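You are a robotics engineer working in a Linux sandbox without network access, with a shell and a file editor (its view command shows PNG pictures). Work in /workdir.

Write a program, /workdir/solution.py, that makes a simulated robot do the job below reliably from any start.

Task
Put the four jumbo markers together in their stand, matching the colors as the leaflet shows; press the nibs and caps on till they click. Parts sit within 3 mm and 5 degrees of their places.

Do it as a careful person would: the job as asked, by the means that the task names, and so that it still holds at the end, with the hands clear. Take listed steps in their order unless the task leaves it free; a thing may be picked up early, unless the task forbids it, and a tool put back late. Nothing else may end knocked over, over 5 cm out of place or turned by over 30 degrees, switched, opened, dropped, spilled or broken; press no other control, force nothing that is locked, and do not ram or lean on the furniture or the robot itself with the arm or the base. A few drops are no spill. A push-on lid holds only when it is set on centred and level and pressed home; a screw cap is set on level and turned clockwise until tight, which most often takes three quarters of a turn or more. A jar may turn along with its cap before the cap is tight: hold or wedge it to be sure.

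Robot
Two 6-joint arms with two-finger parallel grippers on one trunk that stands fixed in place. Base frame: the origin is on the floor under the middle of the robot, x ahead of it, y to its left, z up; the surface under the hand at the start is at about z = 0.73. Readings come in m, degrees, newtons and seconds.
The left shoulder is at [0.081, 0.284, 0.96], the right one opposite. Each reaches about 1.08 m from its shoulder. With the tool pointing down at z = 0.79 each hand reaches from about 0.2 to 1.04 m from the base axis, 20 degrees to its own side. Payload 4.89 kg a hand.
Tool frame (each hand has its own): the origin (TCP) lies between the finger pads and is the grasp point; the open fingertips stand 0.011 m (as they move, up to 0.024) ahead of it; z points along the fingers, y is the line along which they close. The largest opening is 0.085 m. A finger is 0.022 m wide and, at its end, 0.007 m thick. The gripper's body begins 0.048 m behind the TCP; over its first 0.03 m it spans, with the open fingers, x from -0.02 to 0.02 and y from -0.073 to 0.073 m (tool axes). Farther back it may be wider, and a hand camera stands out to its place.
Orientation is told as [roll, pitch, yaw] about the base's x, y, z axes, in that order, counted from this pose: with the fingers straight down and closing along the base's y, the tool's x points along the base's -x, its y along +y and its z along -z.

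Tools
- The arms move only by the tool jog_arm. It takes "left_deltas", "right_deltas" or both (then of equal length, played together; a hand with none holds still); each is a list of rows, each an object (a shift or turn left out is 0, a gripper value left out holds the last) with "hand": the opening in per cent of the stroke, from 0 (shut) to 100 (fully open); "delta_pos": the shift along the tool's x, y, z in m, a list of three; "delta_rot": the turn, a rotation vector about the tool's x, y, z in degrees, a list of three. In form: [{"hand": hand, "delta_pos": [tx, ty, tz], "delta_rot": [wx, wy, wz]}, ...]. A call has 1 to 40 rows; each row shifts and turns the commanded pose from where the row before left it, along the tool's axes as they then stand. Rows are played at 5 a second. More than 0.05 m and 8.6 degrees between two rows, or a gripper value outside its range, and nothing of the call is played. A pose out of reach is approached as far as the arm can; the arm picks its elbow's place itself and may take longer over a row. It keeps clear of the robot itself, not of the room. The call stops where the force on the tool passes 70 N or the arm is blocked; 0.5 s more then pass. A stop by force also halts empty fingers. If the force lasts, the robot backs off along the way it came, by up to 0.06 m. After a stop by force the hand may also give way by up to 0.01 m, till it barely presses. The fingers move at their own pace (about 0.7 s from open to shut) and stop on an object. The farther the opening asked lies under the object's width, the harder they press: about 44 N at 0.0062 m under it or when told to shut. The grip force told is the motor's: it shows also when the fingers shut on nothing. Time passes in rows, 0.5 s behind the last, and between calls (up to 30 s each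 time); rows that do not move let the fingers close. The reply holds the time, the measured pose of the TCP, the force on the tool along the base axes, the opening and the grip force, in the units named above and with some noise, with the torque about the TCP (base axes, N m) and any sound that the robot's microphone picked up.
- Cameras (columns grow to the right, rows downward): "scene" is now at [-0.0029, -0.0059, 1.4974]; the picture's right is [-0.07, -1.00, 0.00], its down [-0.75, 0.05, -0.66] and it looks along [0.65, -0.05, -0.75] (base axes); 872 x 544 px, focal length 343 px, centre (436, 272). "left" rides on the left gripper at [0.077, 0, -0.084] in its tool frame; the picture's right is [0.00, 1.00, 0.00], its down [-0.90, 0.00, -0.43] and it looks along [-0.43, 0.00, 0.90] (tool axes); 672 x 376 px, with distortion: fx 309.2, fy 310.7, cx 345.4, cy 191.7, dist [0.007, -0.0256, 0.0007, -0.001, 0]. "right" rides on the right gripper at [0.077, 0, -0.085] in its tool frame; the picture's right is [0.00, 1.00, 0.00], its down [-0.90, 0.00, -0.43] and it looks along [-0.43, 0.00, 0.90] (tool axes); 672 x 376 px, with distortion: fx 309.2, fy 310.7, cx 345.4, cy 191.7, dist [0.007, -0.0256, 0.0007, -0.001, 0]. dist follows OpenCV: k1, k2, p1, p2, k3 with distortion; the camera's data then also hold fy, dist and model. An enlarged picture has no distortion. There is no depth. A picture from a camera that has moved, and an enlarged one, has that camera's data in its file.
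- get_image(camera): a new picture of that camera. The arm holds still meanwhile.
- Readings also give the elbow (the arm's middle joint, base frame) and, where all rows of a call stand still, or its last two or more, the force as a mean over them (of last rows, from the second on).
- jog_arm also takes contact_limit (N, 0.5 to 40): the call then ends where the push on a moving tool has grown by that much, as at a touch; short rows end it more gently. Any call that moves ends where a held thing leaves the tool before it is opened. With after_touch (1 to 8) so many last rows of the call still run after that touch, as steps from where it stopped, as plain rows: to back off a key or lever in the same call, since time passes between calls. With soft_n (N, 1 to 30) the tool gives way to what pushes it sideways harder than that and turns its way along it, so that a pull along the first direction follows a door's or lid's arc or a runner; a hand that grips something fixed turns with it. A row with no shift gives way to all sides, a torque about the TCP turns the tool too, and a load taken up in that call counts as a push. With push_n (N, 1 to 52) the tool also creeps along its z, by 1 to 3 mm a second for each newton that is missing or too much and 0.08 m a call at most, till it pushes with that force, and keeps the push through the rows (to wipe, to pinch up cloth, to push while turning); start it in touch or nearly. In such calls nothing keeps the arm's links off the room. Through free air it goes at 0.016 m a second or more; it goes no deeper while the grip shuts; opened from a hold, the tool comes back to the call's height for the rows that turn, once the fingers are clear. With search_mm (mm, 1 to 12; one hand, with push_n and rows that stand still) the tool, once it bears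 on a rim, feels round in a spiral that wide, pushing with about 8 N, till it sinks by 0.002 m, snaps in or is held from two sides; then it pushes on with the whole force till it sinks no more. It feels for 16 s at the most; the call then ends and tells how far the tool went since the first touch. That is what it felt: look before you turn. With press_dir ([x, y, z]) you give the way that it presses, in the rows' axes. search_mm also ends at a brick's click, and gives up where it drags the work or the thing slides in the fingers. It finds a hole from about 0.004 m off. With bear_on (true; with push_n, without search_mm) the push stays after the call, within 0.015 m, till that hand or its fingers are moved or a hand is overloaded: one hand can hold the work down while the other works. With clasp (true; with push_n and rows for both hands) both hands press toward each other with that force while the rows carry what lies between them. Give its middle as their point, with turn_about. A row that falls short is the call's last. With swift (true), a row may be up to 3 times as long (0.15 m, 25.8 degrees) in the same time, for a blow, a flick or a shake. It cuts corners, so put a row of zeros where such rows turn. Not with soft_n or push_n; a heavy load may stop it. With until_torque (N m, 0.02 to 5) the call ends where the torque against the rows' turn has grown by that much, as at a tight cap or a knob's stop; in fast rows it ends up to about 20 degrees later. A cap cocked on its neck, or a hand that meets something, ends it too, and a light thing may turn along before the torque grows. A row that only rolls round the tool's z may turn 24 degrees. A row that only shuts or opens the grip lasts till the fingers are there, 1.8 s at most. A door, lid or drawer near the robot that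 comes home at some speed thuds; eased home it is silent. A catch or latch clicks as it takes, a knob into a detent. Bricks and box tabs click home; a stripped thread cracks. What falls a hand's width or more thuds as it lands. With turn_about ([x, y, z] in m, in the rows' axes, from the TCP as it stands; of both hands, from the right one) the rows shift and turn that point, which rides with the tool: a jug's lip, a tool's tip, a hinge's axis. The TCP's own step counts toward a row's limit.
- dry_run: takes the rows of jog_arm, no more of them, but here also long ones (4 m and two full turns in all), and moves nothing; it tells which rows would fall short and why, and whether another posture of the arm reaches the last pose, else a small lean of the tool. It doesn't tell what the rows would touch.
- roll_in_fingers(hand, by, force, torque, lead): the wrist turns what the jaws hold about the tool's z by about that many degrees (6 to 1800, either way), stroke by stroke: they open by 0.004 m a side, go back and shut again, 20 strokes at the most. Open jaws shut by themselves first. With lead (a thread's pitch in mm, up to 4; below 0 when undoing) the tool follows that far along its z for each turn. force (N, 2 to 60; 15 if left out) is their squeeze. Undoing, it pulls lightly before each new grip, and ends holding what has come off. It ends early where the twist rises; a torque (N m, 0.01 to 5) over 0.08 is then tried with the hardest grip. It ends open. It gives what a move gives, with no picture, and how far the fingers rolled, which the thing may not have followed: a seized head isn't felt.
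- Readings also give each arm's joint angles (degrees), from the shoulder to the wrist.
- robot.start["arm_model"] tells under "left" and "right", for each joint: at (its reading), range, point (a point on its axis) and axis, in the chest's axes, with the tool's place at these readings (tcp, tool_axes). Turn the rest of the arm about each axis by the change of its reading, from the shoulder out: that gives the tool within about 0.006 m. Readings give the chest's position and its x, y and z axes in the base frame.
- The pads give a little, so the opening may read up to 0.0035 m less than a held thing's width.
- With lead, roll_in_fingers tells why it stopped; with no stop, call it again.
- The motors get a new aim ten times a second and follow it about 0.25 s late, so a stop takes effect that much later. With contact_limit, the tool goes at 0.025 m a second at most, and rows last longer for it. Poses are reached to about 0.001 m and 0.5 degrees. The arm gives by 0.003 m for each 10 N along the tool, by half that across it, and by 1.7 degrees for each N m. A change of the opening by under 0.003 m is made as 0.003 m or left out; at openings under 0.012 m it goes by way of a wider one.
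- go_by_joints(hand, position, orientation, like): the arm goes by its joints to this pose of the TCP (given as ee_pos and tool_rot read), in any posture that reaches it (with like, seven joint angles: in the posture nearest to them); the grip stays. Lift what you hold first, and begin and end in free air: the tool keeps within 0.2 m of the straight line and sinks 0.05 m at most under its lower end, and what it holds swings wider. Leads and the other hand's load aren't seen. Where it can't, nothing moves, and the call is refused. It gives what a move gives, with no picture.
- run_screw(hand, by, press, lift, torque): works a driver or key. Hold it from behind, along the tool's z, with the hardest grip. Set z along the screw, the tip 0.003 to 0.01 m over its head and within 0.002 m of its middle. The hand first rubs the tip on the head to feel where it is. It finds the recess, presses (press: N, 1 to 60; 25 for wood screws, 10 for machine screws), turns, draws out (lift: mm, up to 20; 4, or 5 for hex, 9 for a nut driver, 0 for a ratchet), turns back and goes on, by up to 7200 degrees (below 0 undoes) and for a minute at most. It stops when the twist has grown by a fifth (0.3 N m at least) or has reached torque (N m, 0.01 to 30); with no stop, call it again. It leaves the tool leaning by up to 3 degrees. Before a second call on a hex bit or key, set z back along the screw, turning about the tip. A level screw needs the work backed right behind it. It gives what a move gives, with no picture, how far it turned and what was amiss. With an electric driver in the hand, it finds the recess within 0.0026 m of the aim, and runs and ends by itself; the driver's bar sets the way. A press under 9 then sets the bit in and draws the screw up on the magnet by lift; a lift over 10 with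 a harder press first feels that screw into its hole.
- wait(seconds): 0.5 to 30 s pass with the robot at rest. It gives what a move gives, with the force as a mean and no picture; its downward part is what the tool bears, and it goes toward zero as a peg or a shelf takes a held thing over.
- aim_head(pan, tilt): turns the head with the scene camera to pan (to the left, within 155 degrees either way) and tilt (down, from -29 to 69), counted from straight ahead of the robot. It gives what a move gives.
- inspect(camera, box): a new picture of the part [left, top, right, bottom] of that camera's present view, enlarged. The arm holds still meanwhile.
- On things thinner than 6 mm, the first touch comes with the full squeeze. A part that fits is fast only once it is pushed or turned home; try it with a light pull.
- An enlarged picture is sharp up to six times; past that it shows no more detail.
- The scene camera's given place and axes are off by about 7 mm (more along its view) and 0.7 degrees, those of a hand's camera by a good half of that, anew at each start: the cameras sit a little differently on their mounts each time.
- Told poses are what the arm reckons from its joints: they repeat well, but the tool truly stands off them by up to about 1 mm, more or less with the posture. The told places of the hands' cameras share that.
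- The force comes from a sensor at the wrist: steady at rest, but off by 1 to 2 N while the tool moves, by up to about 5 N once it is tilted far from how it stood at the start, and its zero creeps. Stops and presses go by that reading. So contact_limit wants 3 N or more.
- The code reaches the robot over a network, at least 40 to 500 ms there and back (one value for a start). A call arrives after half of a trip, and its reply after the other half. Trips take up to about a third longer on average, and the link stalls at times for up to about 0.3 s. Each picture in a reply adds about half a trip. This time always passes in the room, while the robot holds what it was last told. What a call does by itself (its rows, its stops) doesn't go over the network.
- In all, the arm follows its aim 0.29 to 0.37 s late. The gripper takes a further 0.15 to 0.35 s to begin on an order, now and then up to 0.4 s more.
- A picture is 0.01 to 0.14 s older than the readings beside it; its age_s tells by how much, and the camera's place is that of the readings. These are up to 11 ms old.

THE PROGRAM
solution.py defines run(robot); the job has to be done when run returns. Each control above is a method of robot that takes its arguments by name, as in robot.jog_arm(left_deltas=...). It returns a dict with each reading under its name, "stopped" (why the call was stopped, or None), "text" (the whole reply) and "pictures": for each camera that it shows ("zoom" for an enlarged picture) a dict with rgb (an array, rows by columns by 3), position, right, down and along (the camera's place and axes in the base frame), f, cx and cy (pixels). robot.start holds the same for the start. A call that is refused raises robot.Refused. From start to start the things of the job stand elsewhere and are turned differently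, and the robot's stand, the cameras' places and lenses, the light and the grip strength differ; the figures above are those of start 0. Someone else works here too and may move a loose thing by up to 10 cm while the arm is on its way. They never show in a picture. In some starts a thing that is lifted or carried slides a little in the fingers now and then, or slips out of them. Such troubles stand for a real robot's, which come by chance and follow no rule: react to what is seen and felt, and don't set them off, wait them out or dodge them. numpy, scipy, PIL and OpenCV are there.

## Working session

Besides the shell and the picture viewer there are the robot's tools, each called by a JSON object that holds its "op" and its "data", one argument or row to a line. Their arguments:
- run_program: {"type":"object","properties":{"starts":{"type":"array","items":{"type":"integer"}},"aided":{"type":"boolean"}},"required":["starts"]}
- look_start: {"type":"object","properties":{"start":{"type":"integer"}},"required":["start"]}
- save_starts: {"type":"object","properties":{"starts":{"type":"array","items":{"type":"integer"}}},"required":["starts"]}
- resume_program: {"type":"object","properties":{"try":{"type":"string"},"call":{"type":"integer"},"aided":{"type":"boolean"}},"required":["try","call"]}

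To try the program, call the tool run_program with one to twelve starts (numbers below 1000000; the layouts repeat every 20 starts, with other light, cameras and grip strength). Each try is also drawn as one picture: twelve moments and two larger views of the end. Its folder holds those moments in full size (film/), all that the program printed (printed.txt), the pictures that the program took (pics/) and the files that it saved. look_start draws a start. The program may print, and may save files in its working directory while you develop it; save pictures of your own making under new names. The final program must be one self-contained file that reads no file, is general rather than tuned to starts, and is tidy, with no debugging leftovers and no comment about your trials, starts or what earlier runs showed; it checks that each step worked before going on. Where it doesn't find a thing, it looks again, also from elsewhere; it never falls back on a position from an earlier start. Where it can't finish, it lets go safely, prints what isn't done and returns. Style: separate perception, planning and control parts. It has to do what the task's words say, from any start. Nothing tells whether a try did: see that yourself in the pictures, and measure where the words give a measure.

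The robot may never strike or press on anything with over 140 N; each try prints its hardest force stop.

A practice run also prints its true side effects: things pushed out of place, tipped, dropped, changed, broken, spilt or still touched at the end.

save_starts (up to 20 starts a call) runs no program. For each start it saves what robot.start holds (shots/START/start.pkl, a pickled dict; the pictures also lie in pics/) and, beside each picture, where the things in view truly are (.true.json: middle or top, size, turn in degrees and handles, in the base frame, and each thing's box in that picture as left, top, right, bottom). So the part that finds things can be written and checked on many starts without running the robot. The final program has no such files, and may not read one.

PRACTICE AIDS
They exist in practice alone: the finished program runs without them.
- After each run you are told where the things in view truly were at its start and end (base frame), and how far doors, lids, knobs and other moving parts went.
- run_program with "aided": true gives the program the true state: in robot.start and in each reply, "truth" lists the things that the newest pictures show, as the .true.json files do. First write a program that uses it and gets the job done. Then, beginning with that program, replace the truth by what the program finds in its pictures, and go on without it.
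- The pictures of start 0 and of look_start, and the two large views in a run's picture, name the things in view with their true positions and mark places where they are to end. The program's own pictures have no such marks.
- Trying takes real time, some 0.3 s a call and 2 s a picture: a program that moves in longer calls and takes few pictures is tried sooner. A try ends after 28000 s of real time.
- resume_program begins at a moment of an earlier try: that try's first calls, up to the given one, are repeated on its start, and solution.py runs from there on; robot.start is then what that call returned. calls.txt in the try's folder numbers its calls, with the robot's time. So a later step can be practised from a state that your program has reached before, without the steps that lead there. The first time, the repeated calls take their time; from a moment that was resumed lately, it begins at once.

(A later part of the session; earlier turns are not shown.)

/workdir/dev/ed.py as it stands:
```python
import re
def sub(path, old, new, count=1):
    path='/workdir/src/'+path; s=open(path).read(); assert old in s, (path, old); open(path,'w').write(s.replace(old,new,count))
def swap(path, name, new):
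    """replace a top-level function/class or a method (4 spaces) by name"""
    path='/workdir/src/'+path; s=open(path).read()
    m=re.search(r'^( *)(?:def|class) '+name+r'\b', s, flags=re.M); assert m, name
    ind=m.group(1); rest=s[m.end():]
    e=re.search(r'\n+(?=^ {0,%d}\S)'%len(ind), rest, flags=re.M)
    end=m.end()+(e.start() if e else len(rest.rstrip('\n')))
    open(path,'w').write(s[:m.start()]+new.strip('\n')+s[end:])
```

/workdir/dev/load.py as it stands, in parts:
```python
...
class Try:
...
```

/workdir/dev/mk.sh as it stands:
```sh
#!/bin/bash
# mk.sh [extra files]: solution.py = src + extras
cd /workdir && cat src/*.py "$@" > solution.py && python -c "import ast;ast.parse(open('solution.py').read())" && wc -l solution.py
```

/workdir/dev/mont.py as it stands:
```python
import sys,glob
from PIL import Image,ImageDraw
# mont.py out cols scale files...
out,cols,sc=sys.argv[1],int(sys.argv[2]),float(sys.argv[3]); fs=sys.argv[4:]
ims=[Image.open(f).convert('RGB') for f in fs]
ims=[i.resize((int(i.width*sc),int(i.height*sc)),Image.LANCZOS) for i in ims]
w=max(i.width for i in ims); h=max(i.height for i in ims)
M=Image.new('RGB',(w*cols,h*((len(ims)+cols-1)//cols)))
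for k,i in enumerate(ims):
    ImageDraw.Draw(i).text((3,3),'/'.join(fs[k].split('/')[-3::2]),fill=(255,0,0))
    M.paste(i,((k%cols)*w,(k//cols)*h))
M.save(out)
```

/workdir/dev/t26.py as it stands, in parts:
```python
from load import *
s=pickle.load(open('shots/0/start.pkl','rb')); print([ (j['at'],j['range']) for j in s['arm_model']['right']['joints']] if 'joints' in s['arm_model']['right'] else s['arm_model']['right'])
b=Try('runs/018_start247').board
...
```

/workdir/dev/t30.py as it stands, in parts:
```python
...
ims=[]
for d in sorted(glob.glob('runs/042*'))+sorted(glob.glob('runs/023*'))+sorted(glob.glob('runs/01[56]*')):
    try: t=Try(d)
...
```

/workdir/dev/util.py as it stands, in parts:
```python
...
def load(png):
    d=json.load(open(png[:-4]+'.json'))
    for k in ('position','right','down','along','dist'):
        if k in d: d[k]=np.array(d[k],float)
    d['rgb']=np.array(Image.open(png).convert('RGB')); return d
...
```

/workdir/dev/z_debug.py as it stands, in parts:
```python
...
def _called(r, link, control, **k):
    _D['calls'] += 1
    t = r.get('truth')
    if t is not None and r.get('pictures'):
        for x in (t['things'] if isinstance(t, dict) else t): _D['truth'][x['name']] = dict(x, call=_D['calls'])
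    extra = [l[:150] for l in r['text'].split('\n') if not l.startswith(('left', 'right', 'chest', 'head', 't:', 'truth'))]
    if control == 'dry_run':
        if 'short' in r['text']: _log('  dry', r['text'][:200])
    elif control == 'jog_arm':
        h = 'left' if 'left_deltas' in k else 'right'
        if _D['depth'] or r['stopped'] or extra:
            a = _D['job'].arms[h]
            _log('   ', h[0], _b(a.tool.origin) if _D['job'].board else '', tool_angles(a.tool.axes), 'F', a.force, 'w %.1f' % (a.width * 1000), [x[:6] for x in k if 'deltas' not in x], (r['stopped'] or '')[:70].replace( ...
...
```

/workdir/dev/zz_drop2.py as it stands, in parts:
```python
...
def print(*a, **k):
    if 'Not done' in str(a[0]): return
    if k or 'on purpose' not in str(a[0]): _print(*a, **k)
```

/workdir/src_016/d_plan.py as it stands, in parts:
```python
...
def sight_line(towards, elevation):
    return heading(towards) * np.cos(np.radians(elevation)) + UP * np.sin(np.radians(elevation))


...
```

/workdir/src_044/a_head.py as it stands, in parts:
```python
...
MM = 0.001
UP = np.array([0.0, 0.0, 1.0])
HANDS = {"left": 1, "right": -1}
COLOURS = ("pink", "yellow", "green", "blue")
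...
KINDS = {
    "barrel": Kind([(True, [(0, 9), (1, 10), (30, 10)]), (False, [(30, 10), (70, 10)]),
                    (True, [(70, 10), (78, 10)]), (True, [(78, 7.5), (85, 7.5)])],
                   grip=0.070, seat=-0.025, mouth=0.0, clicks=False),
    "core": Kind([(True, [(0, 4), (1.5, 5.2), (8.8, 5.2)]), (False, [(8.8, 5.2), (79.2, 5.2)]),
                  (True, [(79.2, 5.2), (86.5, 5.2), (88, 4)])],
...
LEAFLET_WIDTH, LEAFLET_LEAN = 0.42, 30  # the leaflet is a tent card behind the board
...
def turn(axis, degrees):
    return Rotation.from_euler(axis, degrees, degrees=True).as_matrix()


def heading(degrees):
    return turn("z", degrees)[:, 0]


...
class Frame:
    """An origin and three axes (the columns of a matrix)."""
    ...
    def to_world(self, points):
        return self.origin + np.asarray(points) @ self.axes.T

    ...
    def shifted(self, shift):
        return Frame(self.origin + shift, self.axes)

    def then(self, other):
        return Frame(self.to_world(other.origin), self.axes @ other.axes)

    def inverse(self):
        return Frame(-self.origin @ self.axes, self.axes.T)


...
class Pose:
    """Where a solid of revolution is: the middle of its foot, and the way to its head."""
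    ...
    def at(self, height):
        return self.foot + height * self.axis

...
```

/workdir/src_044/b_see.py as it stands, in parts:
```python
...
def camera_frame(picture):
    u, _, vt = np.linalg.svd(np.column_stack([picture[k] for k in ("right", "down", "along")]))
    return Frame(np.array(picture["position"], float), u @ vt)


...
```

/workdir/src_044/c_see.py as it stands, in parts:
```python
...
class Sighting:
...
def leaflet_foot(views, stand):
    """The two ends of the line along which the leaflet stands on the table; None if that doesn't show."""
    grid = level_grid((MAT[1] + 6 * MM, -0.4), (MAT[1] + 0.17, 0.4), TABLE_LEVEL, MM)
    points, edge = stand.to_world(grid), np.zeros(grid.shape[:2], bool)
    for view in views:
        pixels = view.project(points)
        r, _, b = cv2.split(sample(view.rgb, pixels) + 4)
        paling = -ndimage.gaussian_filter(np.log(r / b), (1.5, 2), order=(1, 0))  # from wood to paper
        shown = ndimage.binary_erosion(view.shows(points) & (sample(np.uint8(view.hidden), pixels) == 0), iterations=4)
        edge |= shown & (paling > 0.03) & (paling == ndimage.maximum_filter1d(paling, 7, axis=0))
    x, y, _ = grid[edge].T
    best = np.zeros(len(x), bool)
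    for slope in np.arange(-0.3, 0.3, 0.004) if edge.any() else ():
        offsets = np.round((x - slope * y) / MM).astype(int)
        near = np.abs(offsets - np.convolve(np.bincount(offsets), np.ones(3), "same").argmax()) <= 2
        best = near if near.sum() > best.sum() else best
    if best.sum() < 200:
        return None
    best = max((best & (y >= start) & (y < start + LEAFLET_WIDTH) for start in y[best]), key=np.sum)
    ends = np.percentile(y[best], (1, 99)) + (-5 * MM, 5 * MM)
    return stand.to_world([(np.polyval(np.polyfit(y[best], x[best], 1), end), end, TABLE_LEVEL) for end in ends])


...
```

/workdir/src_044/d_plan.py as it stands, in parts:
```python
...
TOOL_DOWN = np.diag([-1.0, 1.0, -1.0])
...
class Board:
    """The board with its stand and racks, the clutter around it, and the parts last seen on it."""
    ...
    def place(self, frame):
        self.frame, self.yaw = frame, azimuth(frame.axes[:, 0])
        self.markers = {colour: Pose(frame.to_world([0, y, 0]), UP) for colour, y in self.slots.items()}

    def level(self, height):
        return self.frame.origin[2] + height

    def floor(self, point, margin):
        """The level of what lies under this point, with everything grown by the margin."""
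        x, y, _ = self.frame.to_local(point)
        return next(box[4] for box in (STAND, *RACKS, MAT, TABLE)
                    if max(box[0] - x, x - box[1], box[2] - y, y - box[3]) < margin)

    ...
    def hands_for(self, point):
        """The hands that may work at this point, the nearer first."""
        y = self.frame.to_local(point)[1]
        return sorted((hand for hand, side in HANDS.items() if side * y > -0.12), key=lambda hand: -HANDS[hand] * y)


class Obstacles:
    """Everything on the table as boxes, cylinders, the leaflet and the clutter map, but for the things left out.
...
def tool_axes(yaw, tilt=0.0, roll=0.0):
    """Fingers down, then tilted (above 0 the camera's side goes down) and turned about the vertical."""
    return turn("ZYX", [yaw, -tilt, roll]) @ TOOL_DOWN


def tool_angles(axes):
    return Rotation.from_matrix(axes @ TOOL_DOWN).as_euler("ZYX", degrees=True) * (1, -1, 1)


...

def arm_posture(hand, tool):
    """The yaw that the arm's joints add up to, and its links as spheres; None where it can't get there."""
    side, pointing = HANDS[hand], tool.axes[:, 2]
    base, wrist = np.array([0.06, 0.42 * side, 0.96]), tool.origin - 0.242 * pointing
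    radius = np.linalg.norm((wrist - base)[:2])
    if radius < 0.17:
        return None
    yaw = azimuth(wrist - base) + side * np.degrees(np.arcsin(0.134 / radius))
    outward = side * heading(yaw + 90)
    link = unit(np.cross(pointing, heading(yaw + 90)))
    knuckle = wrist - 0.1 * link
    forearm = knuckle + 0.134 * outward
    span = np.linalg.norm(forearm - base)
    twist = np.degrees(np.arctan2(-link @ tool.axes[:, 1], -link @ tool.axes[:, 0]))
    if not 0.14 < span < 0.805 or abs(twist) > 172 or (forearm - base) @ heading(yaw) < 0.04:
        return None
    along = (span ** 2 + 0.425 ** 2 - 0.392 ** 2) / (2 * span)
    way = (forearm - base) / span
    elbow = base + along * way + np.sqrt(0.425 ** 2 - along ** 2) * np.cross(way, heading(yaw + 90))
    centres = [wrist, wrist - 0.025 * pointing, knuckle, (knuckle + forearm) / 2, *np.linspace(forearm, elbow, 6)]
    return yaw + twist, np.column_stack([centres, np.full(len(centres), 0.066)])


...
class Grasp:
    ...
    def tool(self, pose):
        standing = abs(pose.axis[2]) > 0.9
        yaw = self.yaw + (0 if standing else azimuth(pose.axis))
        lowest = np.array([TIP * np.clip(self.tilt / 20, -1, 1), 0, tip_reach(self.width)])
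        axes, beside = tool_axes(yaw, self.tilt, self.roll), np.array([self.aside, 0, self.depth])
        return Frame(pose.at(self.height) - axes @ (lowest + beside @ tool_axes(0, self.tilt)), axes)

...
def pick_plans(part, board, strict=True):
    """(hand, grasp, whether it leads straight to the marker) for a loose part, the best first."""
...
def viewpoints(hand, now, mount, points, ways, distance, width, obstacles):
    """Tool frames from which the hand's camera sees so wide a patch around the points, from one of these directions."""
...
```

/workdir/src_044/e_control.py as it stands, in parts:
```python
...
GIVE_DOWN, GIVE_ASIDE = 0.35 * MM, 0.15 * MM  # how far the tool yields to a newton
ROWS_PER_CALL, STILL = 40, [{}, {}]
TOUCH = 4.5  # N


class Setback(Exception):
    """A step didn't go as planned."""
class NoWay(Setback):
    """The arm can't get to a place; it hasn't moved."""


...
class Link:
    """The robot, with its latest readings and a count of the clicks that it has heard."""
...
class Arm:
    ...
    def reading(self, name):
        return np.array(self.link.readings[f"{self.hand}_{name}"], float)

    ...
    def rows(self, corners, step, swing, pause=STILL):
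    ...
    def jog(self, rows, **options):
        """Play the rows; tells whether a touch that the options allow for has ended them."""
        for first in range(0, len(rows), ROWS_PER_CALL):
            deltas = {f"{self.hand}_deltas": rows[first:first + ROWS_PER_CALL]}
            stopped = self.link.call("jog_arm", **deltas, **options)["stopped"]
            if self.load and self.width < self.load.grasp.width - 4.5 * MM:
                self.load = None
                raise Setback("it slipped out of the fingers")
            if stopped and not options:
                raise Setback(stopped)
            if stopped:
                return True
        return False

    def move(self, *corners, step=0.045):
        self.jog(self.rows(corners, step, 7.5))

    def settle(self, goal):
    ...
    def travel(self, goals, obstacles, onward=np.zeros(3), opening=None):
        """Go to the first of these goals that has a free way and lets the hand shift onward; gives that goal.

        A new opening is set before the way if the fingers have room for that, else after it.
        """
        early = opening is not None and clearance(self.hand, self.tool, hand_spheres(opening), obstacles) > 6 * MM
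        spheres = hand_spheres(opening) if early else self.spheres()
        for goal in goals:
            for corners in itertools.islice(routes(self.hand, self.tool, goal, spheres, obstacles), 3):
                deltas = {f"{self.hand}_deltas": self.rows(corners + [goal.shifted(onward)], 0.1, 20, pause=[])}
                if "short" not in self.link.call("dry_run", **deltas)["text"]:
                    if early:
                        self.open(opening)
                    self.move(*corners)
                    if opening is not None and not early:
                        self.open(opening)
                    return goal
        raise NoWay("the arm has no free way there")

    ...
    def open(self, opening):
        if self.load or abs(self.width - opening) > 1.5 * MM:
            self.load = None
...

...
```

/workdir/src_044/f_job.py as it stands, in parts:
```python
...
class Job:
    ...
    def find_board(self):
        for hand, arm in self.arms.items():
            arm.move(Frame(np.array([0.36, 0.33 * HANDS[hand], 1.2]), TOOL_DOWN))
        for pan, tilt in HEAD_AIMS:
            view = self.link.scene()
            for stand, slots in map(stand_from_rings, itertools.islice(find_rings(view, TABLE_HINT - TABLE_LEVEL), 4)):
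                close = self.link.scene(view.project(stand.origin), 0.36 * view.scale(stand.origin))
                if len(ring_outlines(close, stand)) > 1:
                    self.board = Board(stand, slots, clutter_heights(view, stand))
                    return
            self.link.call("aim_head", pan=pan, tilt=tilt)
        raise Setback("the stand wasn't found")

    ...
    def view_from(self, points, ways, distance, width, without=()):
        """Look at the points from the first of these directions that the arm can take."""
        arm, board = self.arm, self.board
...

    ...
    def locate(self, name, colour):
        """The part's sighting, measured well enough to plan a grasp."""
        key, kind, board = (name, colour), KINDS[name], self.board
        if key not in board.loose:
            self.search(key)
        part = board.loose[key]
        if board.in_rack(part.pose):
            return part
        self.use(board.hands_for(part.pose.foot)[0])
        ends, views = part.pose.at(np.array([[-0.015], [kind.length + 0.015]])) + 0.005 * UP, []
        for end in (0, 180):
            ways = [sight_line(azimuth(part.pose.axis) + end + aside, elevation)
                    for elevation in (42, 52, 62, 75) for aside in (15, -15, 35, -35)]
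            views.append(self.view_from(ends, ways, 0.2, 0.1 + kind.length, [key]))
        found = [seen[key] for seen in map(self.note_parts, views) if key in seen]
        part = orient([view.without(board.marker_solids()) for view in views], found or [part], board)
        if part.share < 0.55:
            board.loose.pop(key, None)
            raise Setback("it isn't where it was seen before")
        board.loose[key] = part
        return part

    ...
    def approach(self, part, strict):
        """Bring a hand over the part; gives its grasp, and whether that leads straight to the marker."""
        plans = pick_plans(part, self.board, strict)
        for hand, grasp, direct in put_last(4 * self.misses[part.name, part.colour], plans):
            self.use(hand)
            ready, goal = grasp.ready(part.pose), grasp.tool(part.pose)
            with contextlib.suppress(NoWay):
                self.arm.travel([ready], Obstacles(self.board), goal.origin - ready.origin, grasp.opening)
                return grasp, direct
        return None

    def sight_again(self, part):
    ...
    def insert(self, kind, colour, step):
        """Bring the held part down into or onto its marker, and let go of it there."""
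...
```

View /tmp/m.png

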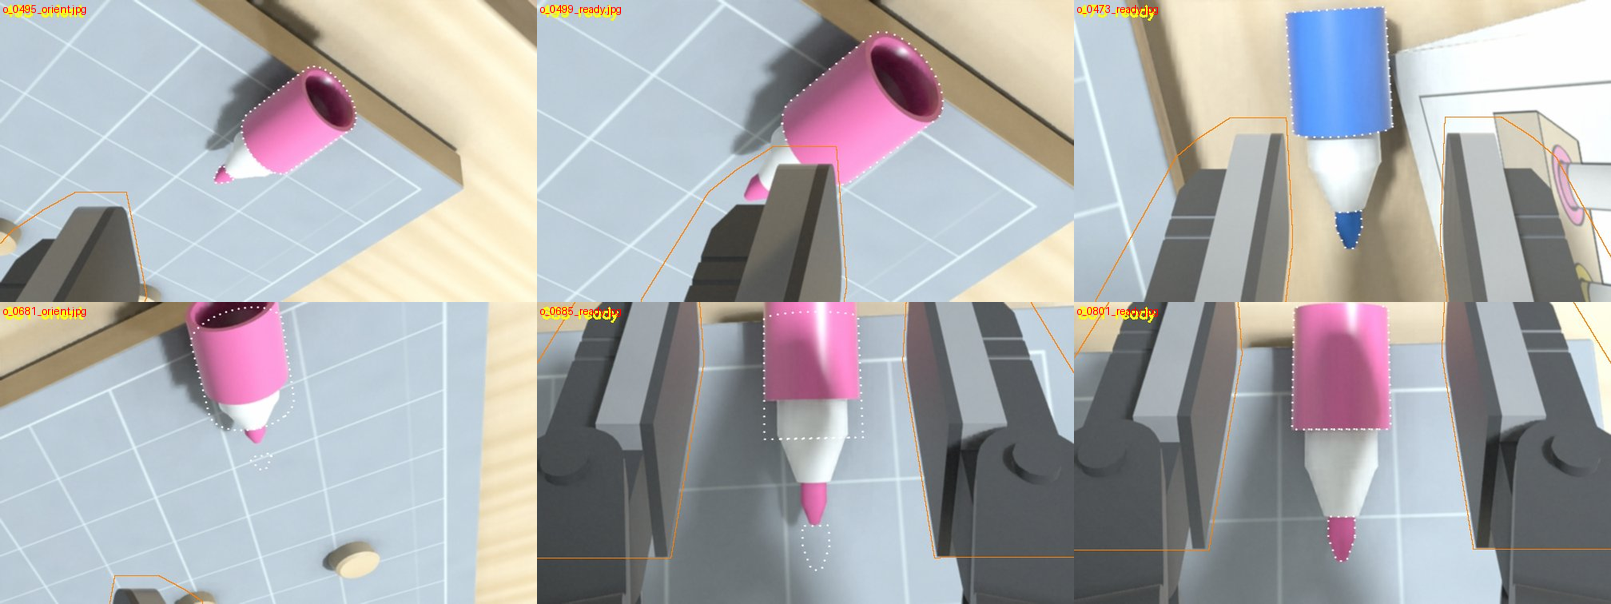

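```bash
cd /workdir; sed -n 488,498p runs/045_start432/calls.txt; python - <<'E'
import pickle
p=pickle.load(open('runs/045_start432/dbg.pkl','rb')); o,a,s=p['board']
open('dev/zz_short.py','w').write(f'''
def run(robot):
    np.set_printoptions(precision=1, suppress=True, linewidth=200)
    job = Job(robot)
    job.board = board = Board(Frame(np.array({o.tolist()}), np.array({a.tolist()})), {dict((k,float(v)) for k,v in s.items())}, np.zeros((79, 181)))
    job.arm = arm = job.arms['left']
    for c in COLOURS: board.done[c] = 2
    old = Link.call
    def call(self, control, **k):
        r = old(self, control, **k)
        if control == 'dry_run': print('DRY', len(k['left_deltas']), r['text'][:330])
        if control == 'jog_arm': print('JOG', len(k['left_deltas']), r['stopped'], arm.tool.origin * 1000, tool_angles(arm.tool.axes), arm.reading('joint angles'), [l[:300] for l in r['text'].split('\\n') if 'short' in l or ':' not in l[:22]])
        return r
    Link.call = call
    print(arm.tool.origin * 1000, tool_angles(arm.tool.axes), arm.reading('joint angles'))
    part = Sighting('nib', 'pink', Pose(board.frame.to_world([-0.1924, 0.3063, -0.0193]), heading(-2)), 1)
    grasp, direct = job.approach(part, True)
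    ready = grasp.ready(part.pose); print('goal', ready.origin * 1000, tool_angles(ready.axes))
    robot.dry_run(left_deltas=[{{}}])
    job.link.call('dry_run', left_deltas=arm.rows([ready], 0.1, 20, pause=[]))
    arm.move(ready)
''')
E
dev/mk.sh dev/zz_short.py
```

```text
488 669.3 s jog_arm
489 669.4 s inspect
490 669.6 s dry_run
491 669.7 s dry_run
492 669.8 s dry_run
493 669.9 s dry_run
494 673.0 s jog_arm
495 673.1 s inspect
496 674.0 s dry_run
497 675.7 s jog_arm
498 676.6 s jog_arm
1892 solution.py
```

{"op": "resume_program", "data": {
  "try": "045_start432",
  "call": 495
}}

```text
start 432: the program crashed; ended at 673 s after 0 calls; force stops 0; side effects: none; picture: runs/046_start432/film.png
truly, at the start (base frame, m): pink jumbo barrel middle [0.535, 0.228, 0.789], turned -90.0 degrees; pink ink core middle [0.535, -0.374, 0.791], turned -90.0 degrees; yellow jumbo barrel middle [0.535, 0.116, 0.789], turned -90.0 degrees; yellow ink core middle [0.535, -0.206, 0.791], turned -90.0 degrees; green jumbo barrel middle [0.535, 0.284, 0.789], turned -90.0 degrees; green ink core middle [0.535, -0.318, 0.791], turned -90.0 degrees; blue jumbo barrel middle [0.535, 0.172, 0.789], turned -90.0 degrees; blue ink core middle [0.535, -0.262, 0.791], turned -90.0 degrees; pink jumbo nib middle [0.375, 0.321, 0.757], turned -24.0 degrees; pink jumbo cap middle [0.351, -0.021, 0.757], turned 109.0 degrees; yellow jumbo nib middle [0.358, -0.202, 0.757], turned -142.0 degrees; yellow jumbo cap middle [0.446, -0.344, 0.757], turned 27.0 degrees; green jumbo nib middle [0.49, 0.317, 0.757], turned -44.0 degrees; green jumbo cap middle [0.582, -0.344, 0.757], turned 59.0 degrees; blue jumbo nib middle [0.634, 0.257, 0.74], turned -11.0 degrees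; blue jumbo cap middle [0.537, -0.441, 0.74], turned 132.0 degrees
truly, at the end (base frame, m): pink jumbo barrel middle [0.465, 0.04, 0.794], turned -101.0 degrees; pink ink core middle [0.465, 0.039, 0.804], turned -89.0 degrees; yellow jumbo barrel middle [0.465, -0.016, 0.794], turned -88.0 degrees; green jumbo barrel middle [0.465, -0.072, 0.794], turned -90.0 degrees; blue jumbo barrel middle [0.466, -0.129, 0.794], turned -90.0 degrees; blue ink core middle [0.466, -0.129, 0.804], turned -90.0 degrees; pink jumbo nib middle [0.297, 0.261, 0.757], turned 88.0 degrees; pink jumbo cap middle [0.352, -0.02, 0.757], turned 29.0 degrees; yellow jumbo nib middle [0.465, -0.016, 0.854], turned 171.0 degrees; yellow jumbo cap middle [0.447, -0.345, 0.757], turned -62.0 degrees; green jumbo nib middle [0.465, -0.072, 0.854], turned 170.0 degrees; green jumbo cap middle [0.584, -0.345, 0.757], turned -27.0 degrees; blue jumbo nib middle [0.634, 0.257, 0.74], turned -11.0 degrees; blue jumbo cap middle [0.537, -0.441, 0.74], turned 132.0 degrees; jumbo marker board middle [0.44, -0.045, 0.751], turned -90.0 degrees; beech marker stand middle [0.465, -0.045, 0.762], turned -90.0 degrees
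Traceback (most recent call last):
  File "solution.py", line 1875, in run
    job = Job(robot)
  File "solution.py", line 1441, in __init__
    self.arms = {hand: Arm(self.link, hand) for hand in HANDS}
                       ~~~^^^^^^^^^^^^^^^^^
  File "solution.py", line 1268, in __init__
    self.lens = link.robot.start["pictures"][hand]
                ~~~~~~~~~~~~~~~~~~~~~~~~~~~~^^^^^^
KeyError: 'left'
```

```bash
cd /workdir; python - <<'E'
s=open('dev/zz_short.py').read()
s=s.replace("    job = Job(robot)\n","    pics = {c: robot.get_image(camera=c)['pictures'][c] for c in ('left', 'right', 'scene')}\n    robot.start = dict(robot.wait(seconds=0.5), pictures=pics)\n    job = Job(robot)\n")
open('dev/zz_short.py','w').write(s)
E
dev/mk.sh dev/zz_short.py
```

```text
1894 solution.py
```

{"op": "resume_program", "data": {
  "try": "045_start432",
  "call": 495
}}

```text
start 432: the program ran to its end; ended at 679 s after 10 calls; force stops 0; side effects: none; picture: runs/047_start432/film.png
truly, at the start (base frame, m): pink jumbo barrel middle [0.535, 0.228, 0.789], turned -90.0 degrees; pink ink core middle [0.535, -0.374, 0.791], turned -90.0 degrees; yellow jumbo barrel middle [0.535, 0.116, 0.789], turned -90.0 degrees; yellow ink core middle [0.535, -0.206, 0.791], turned -90.0 degrees; green jumbo barrel middle [0.535, 0.284, 0.789], turned -90.0 degrees; green ink core middle [0.535, -0.318, 0.791], turned -90.0 degrees; blue jumbo barrel middle [0.535, 0.172, 0.789], turned -90.0 degrees; blue ink core middle [0.535, -0.262, 0.791], turned -90.0 degrees; pink jumbo nib middle [0.375, 0.321, 0.757], turned -24.0 degrees; pink jumbo cap middle [0.351, -0.021, 0.757], turned 109.0 degrees; yellow jumbo nib middle [0.358, -0.202, 0.757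], turned -142.0 degrees; yellow jumbo cap middle [0.446, -0.344, 0.757], turned 27.0 degrees; green jumbo nib middle [0.49, 0.317, 0.757], turned -44.0 degrees; green jumbo cap middle [0.582, -0.344, 0.757], turned 59.0 degrees; blue jumbo nib middle [0.634, 0.257, 0.74], turned -11.0 degrees; blue jumbo cap middle [0.537, -0.441, 0.74], turned 132.0 degrees
truly, at the end (base frame, m): pink jumbo barrel middle [0.465, 0.04, 0.794], turned -101.0 degrees; pink ink core middle [0.465, 0.039, 0.804], turned -89.0 degrees; yellow jumbo barrel middle [0.465, -0.016, 0.794], turned -88.0 degrees; green jumbo barrel middle [0.465, -0.072, 0.794], turned -90.0 degrees; blue jumbo barrel middle [0.466, -0.129, 0.794], turned -90.0 degrees; blue ink core middle [0.466, -0.129, 0.804], turned -90.0 degrees; pink jumbo nib middle [0.297, 0.261, 0.757], turned 88.0 degrees; pink jumbo cap middle [0.352, -0.02, 0.757], turned 29.0 degrees; yellow jumbo nib middle [0.465, -0.016, 0.854], turned 171.0 degrees; yellow jumbo cap middle [0.447, -0.345, 0.757], turned -62.0 degrees; green jumbo nib middle [0.465, -0.072, 0.854], turned 170.0 degrees; green jumbo cap middle [0.584, -0.345, 0.757], turned -27.0 degrees; blue jumbo nib middle [0.634, 0.257, 0.74], turned -11.0 degrees; blue jumbo cap middle [0.537, -0.441, 0.74], turned 132.0 degrees; jumbo marker board middle [0.44, -0.045, 0.751], turned -90.0 degrees; beech marker stand middle [0.465, -0.045, 0.762], turned -90.0 degrees
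[243.7 251.1 833. ] [44.8 14.9  0. ] [ 25.  -17.1   0.  159.  147.1 104.   69.1]
DRY 5 every row is in reach
JOG 1 None [243.7 251.1 833. ] [44.8 14.9  0. ] [ 25.  -17.1   0.  159.  147.1 104.   69.1] ["left joints allow a turn about the tool's z of: [240.0, -100.0]"]
JOG 13 None [245.6 251.  833.1] [43.8 13.6  0.1] [ 23.4 -17.7   0.  159.  146.6 102.5  66.6] ["left hand out of reach, approached as far as the arm can: row 1 (row 1: the arm would meet the robot's body; short by 0.004 m and 5.0 degrees)", "left joints allow a turn about the tool's z of: [240.0, -100.0]"]
goal [295.  261.1 819.2] [ -2. -45.  -0.]
DRY 4 left hand would fall short: row 1 (row 1: the arm would meet the robot's body; short by 0.012 m and 17.0 degrees; another posture of the arm reaches the last pose)
JOG 12 None [246.  250.9 833.1] [43.7 13.5  0.2] [ 23.3 -17.6   0.  158.9 146.4 102.5  66.5] ["left hand out of reach, approached as far as the arm can: row 1 (row 1: the arm would meet the robot's body; short by 0.005 m and 7.0 degrees)", "left joints allow a turn about the tool's z of: [240.0, -100.0]"]
```

```bash
cd /workdir; cat > dev/t35.py <<'E'
from load import *
import inspect
src=inspect.getsource(arm_posture).replace("    twist =","    return span\n    twist =").replace('def arm_posture','def span_of')
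exec(src, sol.__dict__)
print(sol.span_of('left',Frame(np.array([0.2437,0.2511,0.833]),tool_axes(44.8,14.9,0))), sol.span_of('left',Frame(np.array([0.295,0.2611,0.8192]),tool_axes(-2,-45,0))))
S=[]
for d in sorted(glob.glob('runs/04[2-5]*'))+sorted(glob.glob('runs/023*'))+sorted(glob.glob('runs/016*')):
    try: p=pickle.load(open(d+'/dbg.pkl','rb'))
    except: continue
    for n,v in p['views'].items(): S.append((sol.span_of(v['hand'],Frame(*v['tool'])) or 0,d[5:],n))
S.sort(); print(len(S)); print([(round(s*1000),d[-3:],n) for s,d,n in S[:45]])
a=pickle.load(open('shots/0/start.pkl','rb'))['arm_model']['left']
print([j['range'] for j in (a['joints'] if 'joints' in a else a) if isinstance(j,dict)] or a)
E
python dev/t35.py
```

```text
0.1521980025443072 0.3609056679788476
4857
[(147, '412', 379), (148, '439', 551), (148, '330', 325), (148, '412', 450), (149, '423', 346), (149, '332', 848), (150, '430', 324), (150, '332', 359), (150, '431', 644), (150, '432', 365), (151, '332', 1012), (151, '331', 734), (151, '432', 1009), (151, '432', 724), (152, '432', 728), (152, '339', 689), (152, '432', 795), (152, '432', 681), (152, '439', 521), (152, '432', 495), (152, '432', 499), (152, '225', 871), (152, '225', 756), (152, '228', 566), (153, '337', 609), (153, '421', 764), (153, '432', 773), (153, '339', 826), (153, '439', 635), (154, '331', 644), (154, '331', 838), (155, '412', 478), (156, '332', 315), (156, '432', 320), (157, '412', 320), (157, '432', 662), (158, '237', 585), (158, '432', 886), (159, '332', 434), (159, '412', 403), (159, '323', 393), (160, '432', 415), (160, '423', 396), (160, '339', 418), (162, '439', 455)]
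{'at': [-8.66, 15.99, 0.0, 93.04, 109.05, 89.99, -8.67], 'range': [[-170.0, 170.0], [-95.0, 112.0], [0.0, 0.0], [2.0, 164.0], [-66.0, 273.0], [-170.0, 170.0], [-175.0, 175.0]], 'point': [[0.06, 0.42, 0.0], [0.0808, 0.2836, 0.0], [0.0808, 0.2836, 0.0], [0.1768, 0.4307, 0.4086], [0.5432, 0.4865, 0.2808], [0.5623, 0.3609, 0.2808], [0.6612, 0.376, 0.1808]], 'axis': [[0.0, 0.0, -1.0], [-0.1505, 0.9886, 0.0], [0.0, 0.0, 0.0], [-0.1505, 0.9886, 0.0], [0.1505, -0.9886, 0.0], [0.9886, 0.1505, 0.0004], [-0.0004, 0.0001, 1.0]], 'slides': [False, False, False, False, False, False, False], 'tcp': [0.6612, 0.376, 0.0388], 'tool_axes': [[-1.0, 0.0003, -0.0004], [0.0003, 1.0, -0.0001], [0.0004, -0.0001, -1.0]]}
```

```bash
cd /workdir; grep -h "leaflet" runs/045_*/log.txt | tr -s ' '; cat > /tmp/e.py <<'E'
import sys; sys.path.insert(0,'/workdir/dev')
from ed import *
sub('d_plan.py','if not 0.14 < span < 0.805','if not 0.165 < span < 0.805')
sub('e_control.py','''"""The arm can't get to a place; it hasn't moved."""''','''"""The arm can't get to a place."""''')
sub('e_control.py','''ROWS_PER_CALL, STILL = 40, [{}, {}]
''','''ROWS_PER_CALL, STILL = 40, [{}, {}]
STEP, SWING = 0.045, 7.5  # the longest row, and its widest turn
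''')
sub('e_control.py','''            stopped = self.link.call("jog_arm", **deltas, **options)["stopped"]
''','''            reply = self.link.call("jog_arm", **deltas, **options)
''')
sub('e_control.py','''            if stopped and not options:
                raise Setback(stopped)
            if stopped:
                return True
''','''            if "out of reach" in reply["text"]:
                raise NoWay("the arm fell short of its place")
            if reply["stopped"] and not options:
                raise Setback(reply["stopped"])
            if reply["stopped"]:
                return True
''')
sub('e_control.py','''    def move(self, *corners, step=0.045):
        self.jog(self.rows(corners, step, 7.5))
''','''    def move(self, *corners, step=STEP):
        self.jog(self.rows(corners, step, SWING))

    def can_follow(self, corners):
        """Whether the robot has the whole way in reach, tried with the rows of the move if they fit in a call."""
        rows = self.rows(corners, STEP, SWING, pause=[])
        if len(rows) > ROWS_PER_CALL:
            rows = self.rows(corners, 2.5 * STEP, 2.5 * SWING, pause=[])
        return "short" not in self.link.call("dry_run", **{f"{self.hand}_deltas": rows})["text"]
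''')
sub('e_control.py','''                deltas = {f"{self.hand}_deltas": self.rows(corners + [goal.shifted(onward)], 0.1, 20, pause=[])}
                if "short" not in self.link.call("dry_run", **deltas)["text"]:
''','''                if self.can_follow(corners + [goal.shifted(onward)]):
''')
sub('f_job.py','''            views.append(self.view_from(ends, ways, 0.2, 0.1 + kind.length, [key]))
''','''            with contextlib.suppress(NoWay):
                views.append(self.view_from(ends, ways, 0.2, 0.1 + kind.length, [key]))
        if not views:
            raise Setback("the camera can't get near it")
''')
sub('f_job.py','''            arm.move(Frame(np.array([0.36, 0.33 * HANDS[hand], 1.2]), TOOL_DOWN))
''','''            with contextlib.suppress(NoWay):
                arm.move(Frame(np.array([0.36, 0.33 * HANDS[hand], 1.2]), TOOL_DOWN))
''')
s=open('/workdir/dev/z_debug.py').read()
s=s.replace("extra = [l[:150] for l in r['text'].split('\\n') if not l.startswith(","extra = [l[:150] for l in r['text'].split('\\n') if 'out of reach' in l or not l.startswith(")
open('/workdir/dev/z_debug.py','w').write(s)
E
python /tmp/e.py; dev/mk.sh; python dev/lint.py
cat > dev/t36.py <<'E'
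from load import *
T=Try('/workdir/runs/045_start432'); b=T.board
for c in COLOURS: b.done[c]=2
p=pickle.load(open('shots/0/start.pkl','rb'))
def mount(h):
    tool=Frame(np.array(p[h+'_ee_pos']),turn('xyz',p[h+'_tool_rot'])@TOOL_DOWN); return tool.inverse().then(camera_frame(p['pictures'][h]))
rng=np.random.default_rng(0); bad=0
for i in range(70):
    x,y,az=rng.uniform(-0.23,-0.12),rng.uniform(-0.42,0.42),rng.uniform(-180,180); name=rng.choice(['nib','cap']); kind=KINDS[name]
    mid=b.frame.to_world([x,y,0]); mid[2]=b.level(b.floor(mid,0))+0.01
    if -0.197<x<-0.18: continue
    pose=Pose(mid-heading(az)*kind.length/2,heading(az)); part=Sighting(name,'pink',pose,1); b.loose={(name,'pink'):part}
    h=b.hands_for(pose.foot)[0]; now=Frame(np.array([0.4,0.3*HANDS[h],1.0]),TOOL_DOWN)
    ends=pose.at(np.array([[-0.015],[kind.length+0.015]]))+0.005*UP; ok=[]
    for end in (0,180):
        ways=[sight_line(az+end+a,e) for e in (42,52,62,75) for a in (15,-15,35,-35)]
        ok.append(next(viewpoints(h,now,mount(h),ends,ways,0.2,0.1+kind.length,Obstacles(b,b.loose)),None) is not None)
    pl=next(pick_plans(part,b),None)
    if not all(ok) or not pl or not pl[2]: print(name,mid*1000,round(az),ok,pl and pl[2])
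E
python dev/t36.py
```

```text
 50.6 #38 leaflet [ 167.5 -141. 206.4 281. ]
 46.9 #36 leaflet [ 203.1 -254.1 189.2 167.1]
 50.1 #38 leaflet [ 186.6 -262.1 198.2 159.1]
 55.1 #38 leaflet [ 197.9 -218.3 184. 201.3]
 58.8 #38 leaflet [ 161.1 -198.8 187.1 219.9]
 61.9 #38 leaflet [ 209. -277.7 156.8 142.7]
 47.8 #38 leaflet [ 188.3 -114.3 183.9 296.4]
 50.9 #38 leaflet [ 191.5 -231.5 156.7 187.6]
1884 solution.py
0 long
nib [ 305.2 -237.9  756.5] -165 [True, True] False
cap [236.2 255.8 739.5] -168 [True, True] False
cap [ 241.6 -182.1  739.5] -126 [True, True] False
cap [345.5 332.5 739.5] -14 [True, True] False
cap [248.4 148.  739.5] 154 [True, True] False
nib [ 341.2 -452.2  739.5] 131 [True, True] False
cap [ 340.2 -339.6  756.5] 170 [True, True] False
cap [ 337.  -409.1  756.5] 123 [True, True] False
cap [ 296.9 -247.   756.5] -93 [True, True] False
cap [ 332.7 -274.8  756.5] -135 [True, True] False
cap [305.  341.1 739.5] -47 [True, True] False
cap [265.8 125.8 739.5] 160 [True, True] False
nib [ 329.9 -414.6  739.5] -43 [False, False] None
cap [251.2  98.4 739.5] 77 [True, True] False
cap [236.5 184.6 739.5] 172 [True, True] False
cap [288.  302.1 756.5] 96 [True, True] False
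cap [ 248.9 -402.6  739.5] -155 [True, True] False
```

```bash
cd /workdir; cat > /tmp/e.py <<'E'
import sys; sys.path.insert(0,'/workdir/dev')
from ed import *
sub('c_see.py','''    ends = np.percentile(y[best], (1, 99)) + (-5 * MM, 5 * MM)
''','''    ends = np.percentile(y[best], (1, 99))
    ends += np.clip(LEAFLET_WIDTH - np.ptp(ends) - 5 * MM, 5 * MM, 20 * MM) * np.array([-1, 1])  # an end may be hidden
''')
E
python /tmp/e.py; dev/mk.sh; python dev/lint.py; dev/mk.sh dev/z_debug.py
```

```text
1885 solution.py
0 long
1992 solution.py
```

{"op": "run_program", "data": {
  "starts": [432,332],
  "aided": true
}}

```text
start 432: the program ran to its end; ended at 1307 s after 1001 calls; force stops 0; side effects: jm nib blue on the floor; picture: runs/048_start432/film.png
truly, at the start (base frame, m): pink jumbo barrel middle [0.535, 0.228, 0.789], turned -90.0 degrees; pink ink core middle [0.535, -0.374, 0.791], turned -90.0 degrees; yellow jumbo barrel middle [0.535, 0.116, 0.789], turned -90.0 degrees; yellow ink core middle [0.535, -0.206, 0.791], turned -90.0 degrees; green jumbo barrel middle [0.535, 0.284, 0.789], turned -90.0 degrees; green ink core middle [0.535, -0.318, 0.791], turned -90.0 degrees; blue jumbo barrel middle [0.535, 0.172, 0.789], turned -90.0 degrees; blue ink core middle [0.535, -0.262, 0.791], turned -90.0 degrees; pink jumbo nib middle [0.375, 0.321, 0.757], turned -24.0 degrees; pink jumbo cap middle [0.351, -0.021, 0.757], turned 109.0 degrees; yellow jumbo nib middle [0.358, -0.202, 0.757], turned -142.0 degrees; yellow jumbo cap middle [0.446, -0.344, 0.757], turned 27.0 degrees; green jumbo nib middle [0.49, 0.317, 0.757], turned -44.0 degrees; green jumbo cap middle [0.582, -0.344, 0.757], turned 59.0 degrees;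 blue jumbo nib middle [0.634, 0.257, 0.74], turned -11.0 degrees; blue jumbo cap middle [0.537, -0.441, 0.74], turned 132.0 degrees
truly, at the end (base frame, m): pink jumbo barrel middle [0.464, 0.039, 0.794], turned -91.0 degrees; yellow jumbo barrel middle [0.465, -0.018, 0.794], turned -88.0 degrees; green jumbo barrel middle [0.465, -0.074, 0.794], turned -74.0 degrees; blue jumbo barrel middle [0.465, -0.129, 0.794], turned -90.0 degrees; blue ink core middle [0.465, -0.128, 0.804], turned -89.0 degrees; pink jumbo nib middle [0.464, 0.039, 0.854], turned 170.0 degrees; pink jumbo cap middle [0.464, 0.039, 0.871], turned -170.0 degrees; yellow jumbo nib middle [0.464, -0.018, 0.854], turned 171.0 degrees; yellow jumbo cap middle [0.464, -0.018, 0.871], turned -171.0 degrees; green jumbo nib middle [0.465, -0.074, 0.854], turned 175.0 degrees; green jumbo cap middle [0.466, -0.073, 0.872], turned -172.0 degrees; blue jumbo nib middle [0.309, 0.165, 0.01], turned -156.0 degrees; blue jumbo cap middle [0.537, -0.441, 0.74], turned 132.0 degrees
blue nib: the fingers didn't close on it as they should
blue nib: it is nowhere to be seen
blue nib: it is nowhere to be seen
blue nib: it is nowhere to be seen
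blue nib: it is nowhere to be seen
blue nib: it is nowhere to be seen
blue nib: it is nowhere to be seen
blue nib: it is nowhere to be seen
Not done: blue nib, blue cap.

start 332: the program ran to its end; ended at 1741 s after 1270 calls; force stops 0; side effects: none; picture: runs/048_start332/film.png
truly, at the start (base frame, m): pink jumbo barrel middle [0.535, 0.228, 0.789], turned -90.0 degrees; pink ink core middle [0.535, -0.374, 0.791], turned -90.0 degrees; yellow jumbo barrel middle [0.535, 0.116, 0.789], turned -90.0 degrees; yellow ink core middle [0.535, -0.206, 0.791], turned -90.0 degrees; green jumbo barrel middle [0.535, 0.284, 0.789], turned -90.0 degrees; green ink core middle [0.535, -0.318, 0.791], turned -90.0 degrees; blue jumbo barrel middle [0.535, 0.172, 0.789], turned -90.0 degrees; blue ink core middle [0.535, -0.262, 0.791], turned -90.0 degrees; pink jumbo nib middle [0.375, 0.321, 0.757], turned -24.0 degrees; pink jumbo cap middle [0.351, -0.021, 0.757], turned 109.0 degrees; yellow jumbo nib middle [0.358, -0.202, 0.757], turned -142.0 degrees; yellow jumbo cap middle [0.446, -0.344, 0.757], turned 27.0 degrees; green jumbo nib middle [0.49, 0.317, 0.757], turned -44.0 degrees; green jumbo cap middle [0.582, -0.344, 0.757], turned 59.0 degrees; blue jumbo nib middle [0.634, 0.257, 0.74], turned -11.0 degrees; blue jumbo cap middle [0.537, -0.441, 0.74], turned 132.0 degrees
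truly, at the end (base frame, m): pink jumbo barrel middle [0.464, 0.038, 0.794], turned -83.0 degrees; yellow jumbo barrel middle [0.465, -0.018, 0.794], turned -89.0 degrees; green jumbo barrel middle [0.465, -0.073, 0.794], turned -90.0 degrees; blue jumbo barrel middle [0.464, -0.129, 0.794], turned -83.0 degrees; blue ink core middle [0.464, -0.129, 0.804], turned -90.0 degrees; pink jumbo nib middle [0.464, 0.038, 0.854], turned 177.0 degrees; yellow jumbo nib middle [0.465, -0.018, 0.854], turned -80.0 degrees; yellow jumbo cap middle [0.465, -0.018, 0.871], turned -164.0 degrees; green jumbo nib middle [0.465, -0.073, 0.854], turned 170.0 degrees; green jumbo cap middle [0.465, -0.073, 0.871], turned -172.0 degrees; blue jumbo nib middle [0.162, 0.048, 0.056], turned -160.0 degrees; blue jumbo cap middle [0.537, -0.441, 0.74], turned 132.0 degrees
yellow nib: it isn't where it was seen before
blue nib: the fingers didn't close on it as they should
blue nib: it is nowhere to be seen
blue nib: it is nowhere to be seen
blue nib: it is nowhere to be seen
blue nib: it is nowhere to be seen
blue nib: it is nowhere to be seen
blue nib: it is nowhere to be seen
blue nib: it is nowhere to be seen
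pink cap: it isn't where it was seen before
pink cap: it is nowhere to be seen
pink cap: it is nowhere to be seen
pink cap: it is nowhere to be seen
pink cap: it is nowhere to be seen
pink cap: it is nowhere to be seen
pink cap: it is nowhere to be seen
pink cap: it is nowhere to be seen
Not done: blue nib, pink cap, blue cap.
```

```bash
cd /workdir; for s in 432 332; do echo "-- $s"; grep leaflet runs/048_start$s/log.txt; awk '/== blue nib 0/{f=1} f{print; n++} /SETBACK/{if(f) exit}' runs/048_start$s/log.txt | tr -s ' ' | cut -c1-190; done; awk '/== pink cap 0/{f=1} f{print; n++} /SETBACK/{if(f) exit}' runs/048_start332/log.txt | tr -s ' ' | cut -c1-190; grep -c "out of reach" runs/048_*/log.txt
```

```text
-- 432
  48.0 #38   leaflet [ 187.5 -121.4  183.3  306.4]
 671.2 #482 == blue nib 0
 684.0 #488 seen 485 bni 0.70
 684.0 #488 !! wrong nib blue [168.7 302.5 -37.1] az 80 lean 90.2 err [ 4.1 24.4 -0.9] tilt 90
 684.0 #488 seen 488 bni 1.00
 684.0 #488 orient blue nib [173.5 325.2 -36.4] az -101 lean 89.8 0.80 err [ 0. -0.1 -0.1] tilt 90 
 691.4 #491 pick left w 15 play 6 h 36 yaw 0 tilt -25 roll 7
 691.4 #492 refine 492 [173.1 325.3 -36.6] az -101 lean 90.1 moved [-0.3 0.1 -0.2] 1.00 err [-0.2 -0. -0.4] tilt 90
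 698.7 #496 SETBACK the fingers didn't close on it as they should
-- 332
  53.3 #38   leaflet [ 189.5 -121.   183.8  303.1]
 631.3 #414 == blue nib 0
 643.4 #420 seen 417 
 643.4 #420 seen 420 bni 0.96
 643.4 #420 orient blue nib [171.3 326.7 -37.4] az -101 lean 90.2 0.95 err [-0.2 0.9 -1.4] tilt 90 
 651.7 #423 pick left w 15 play 6 h 36 yaw 0 tilt -25 roll 7
 651.7 #424 refine 424 [171.4 327. -37.2] az -101 lean 90.0 moved [0.2 0.3 0.3] 0.99 err [-0.1 1.2 -1.1] tilt 90
 660.9 #429 SETBACK the fingers didn't close on it as they should
1177.9 #833 == pink cap 0
1187.1 #839 seen 836 
1187.1 #839 seen 839 
1187.1 #839 orient pink cap [-105.2 7.7 -20. ] az 118 lean 90.1 0.00 err [169.2 -19. 700. ] tilt 89 [(836, 'head', nan), (839, 'foot', nan)]
1187.1 #839 SETBACK it isn't where it was seen before
runs/048_start332/log.txt:0
runs/048_start432/log.txt:0
```

```bash
cd /workdir; sed -n 491,498p runs/048_start432/calls.txt; sed -n 423,431p runs/048_start332/calls.txt; grep -n "pca\|wrong cap pink" runs/048_start332/log.txt | tr -s ' ' | cut -c1-150 | head -24; python dev/mont.py /tmp/m.png 3 0.8 runs/048_start432/o_0492_ready.jpg runs/048_start332/o_0424_ready.jpg runs/048_start432/o_0488_orient.jpg $(ls runs/048_start432/o_05*_seen.jpg | head -1) $(ls runs/048_start332/o_04[3-9]*_seen.jpg | head -2)
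```

```text
491 691.4 s jog_arm
492 691.5 s inspect
493 692.8 s jog_arm
494 694.1 s jog_arm
495 697.4 s jog_arm
496 698.7 s jog_arm
497 701.4 s jog_arm
498 701.6 s dry_run
423 651.7 s jog_arm
424 651.9 s inspect
425 653.5 s jog_arm
426 654.9 s jog_arm
427 656.3 s jog_arm
428 659.5 s jog_arm
429 660.9 s jog_arm
430 663.7 s jog_arm
431 663.9 s dry_run
3: 27.6 #21 seen 21 pca 1.00; pba 0.85; pni 0.95; yba 0.89; gba 0.87; gni 0.91; bba 0.79; bni 0.94
5: 53.3 #38 seen 38 pca 0.98; pco 0.97; yca 1.00; yni 0.99; yco 0.93; gca 0.96; gco 1.00; bca 1.00; bco 0.93
```

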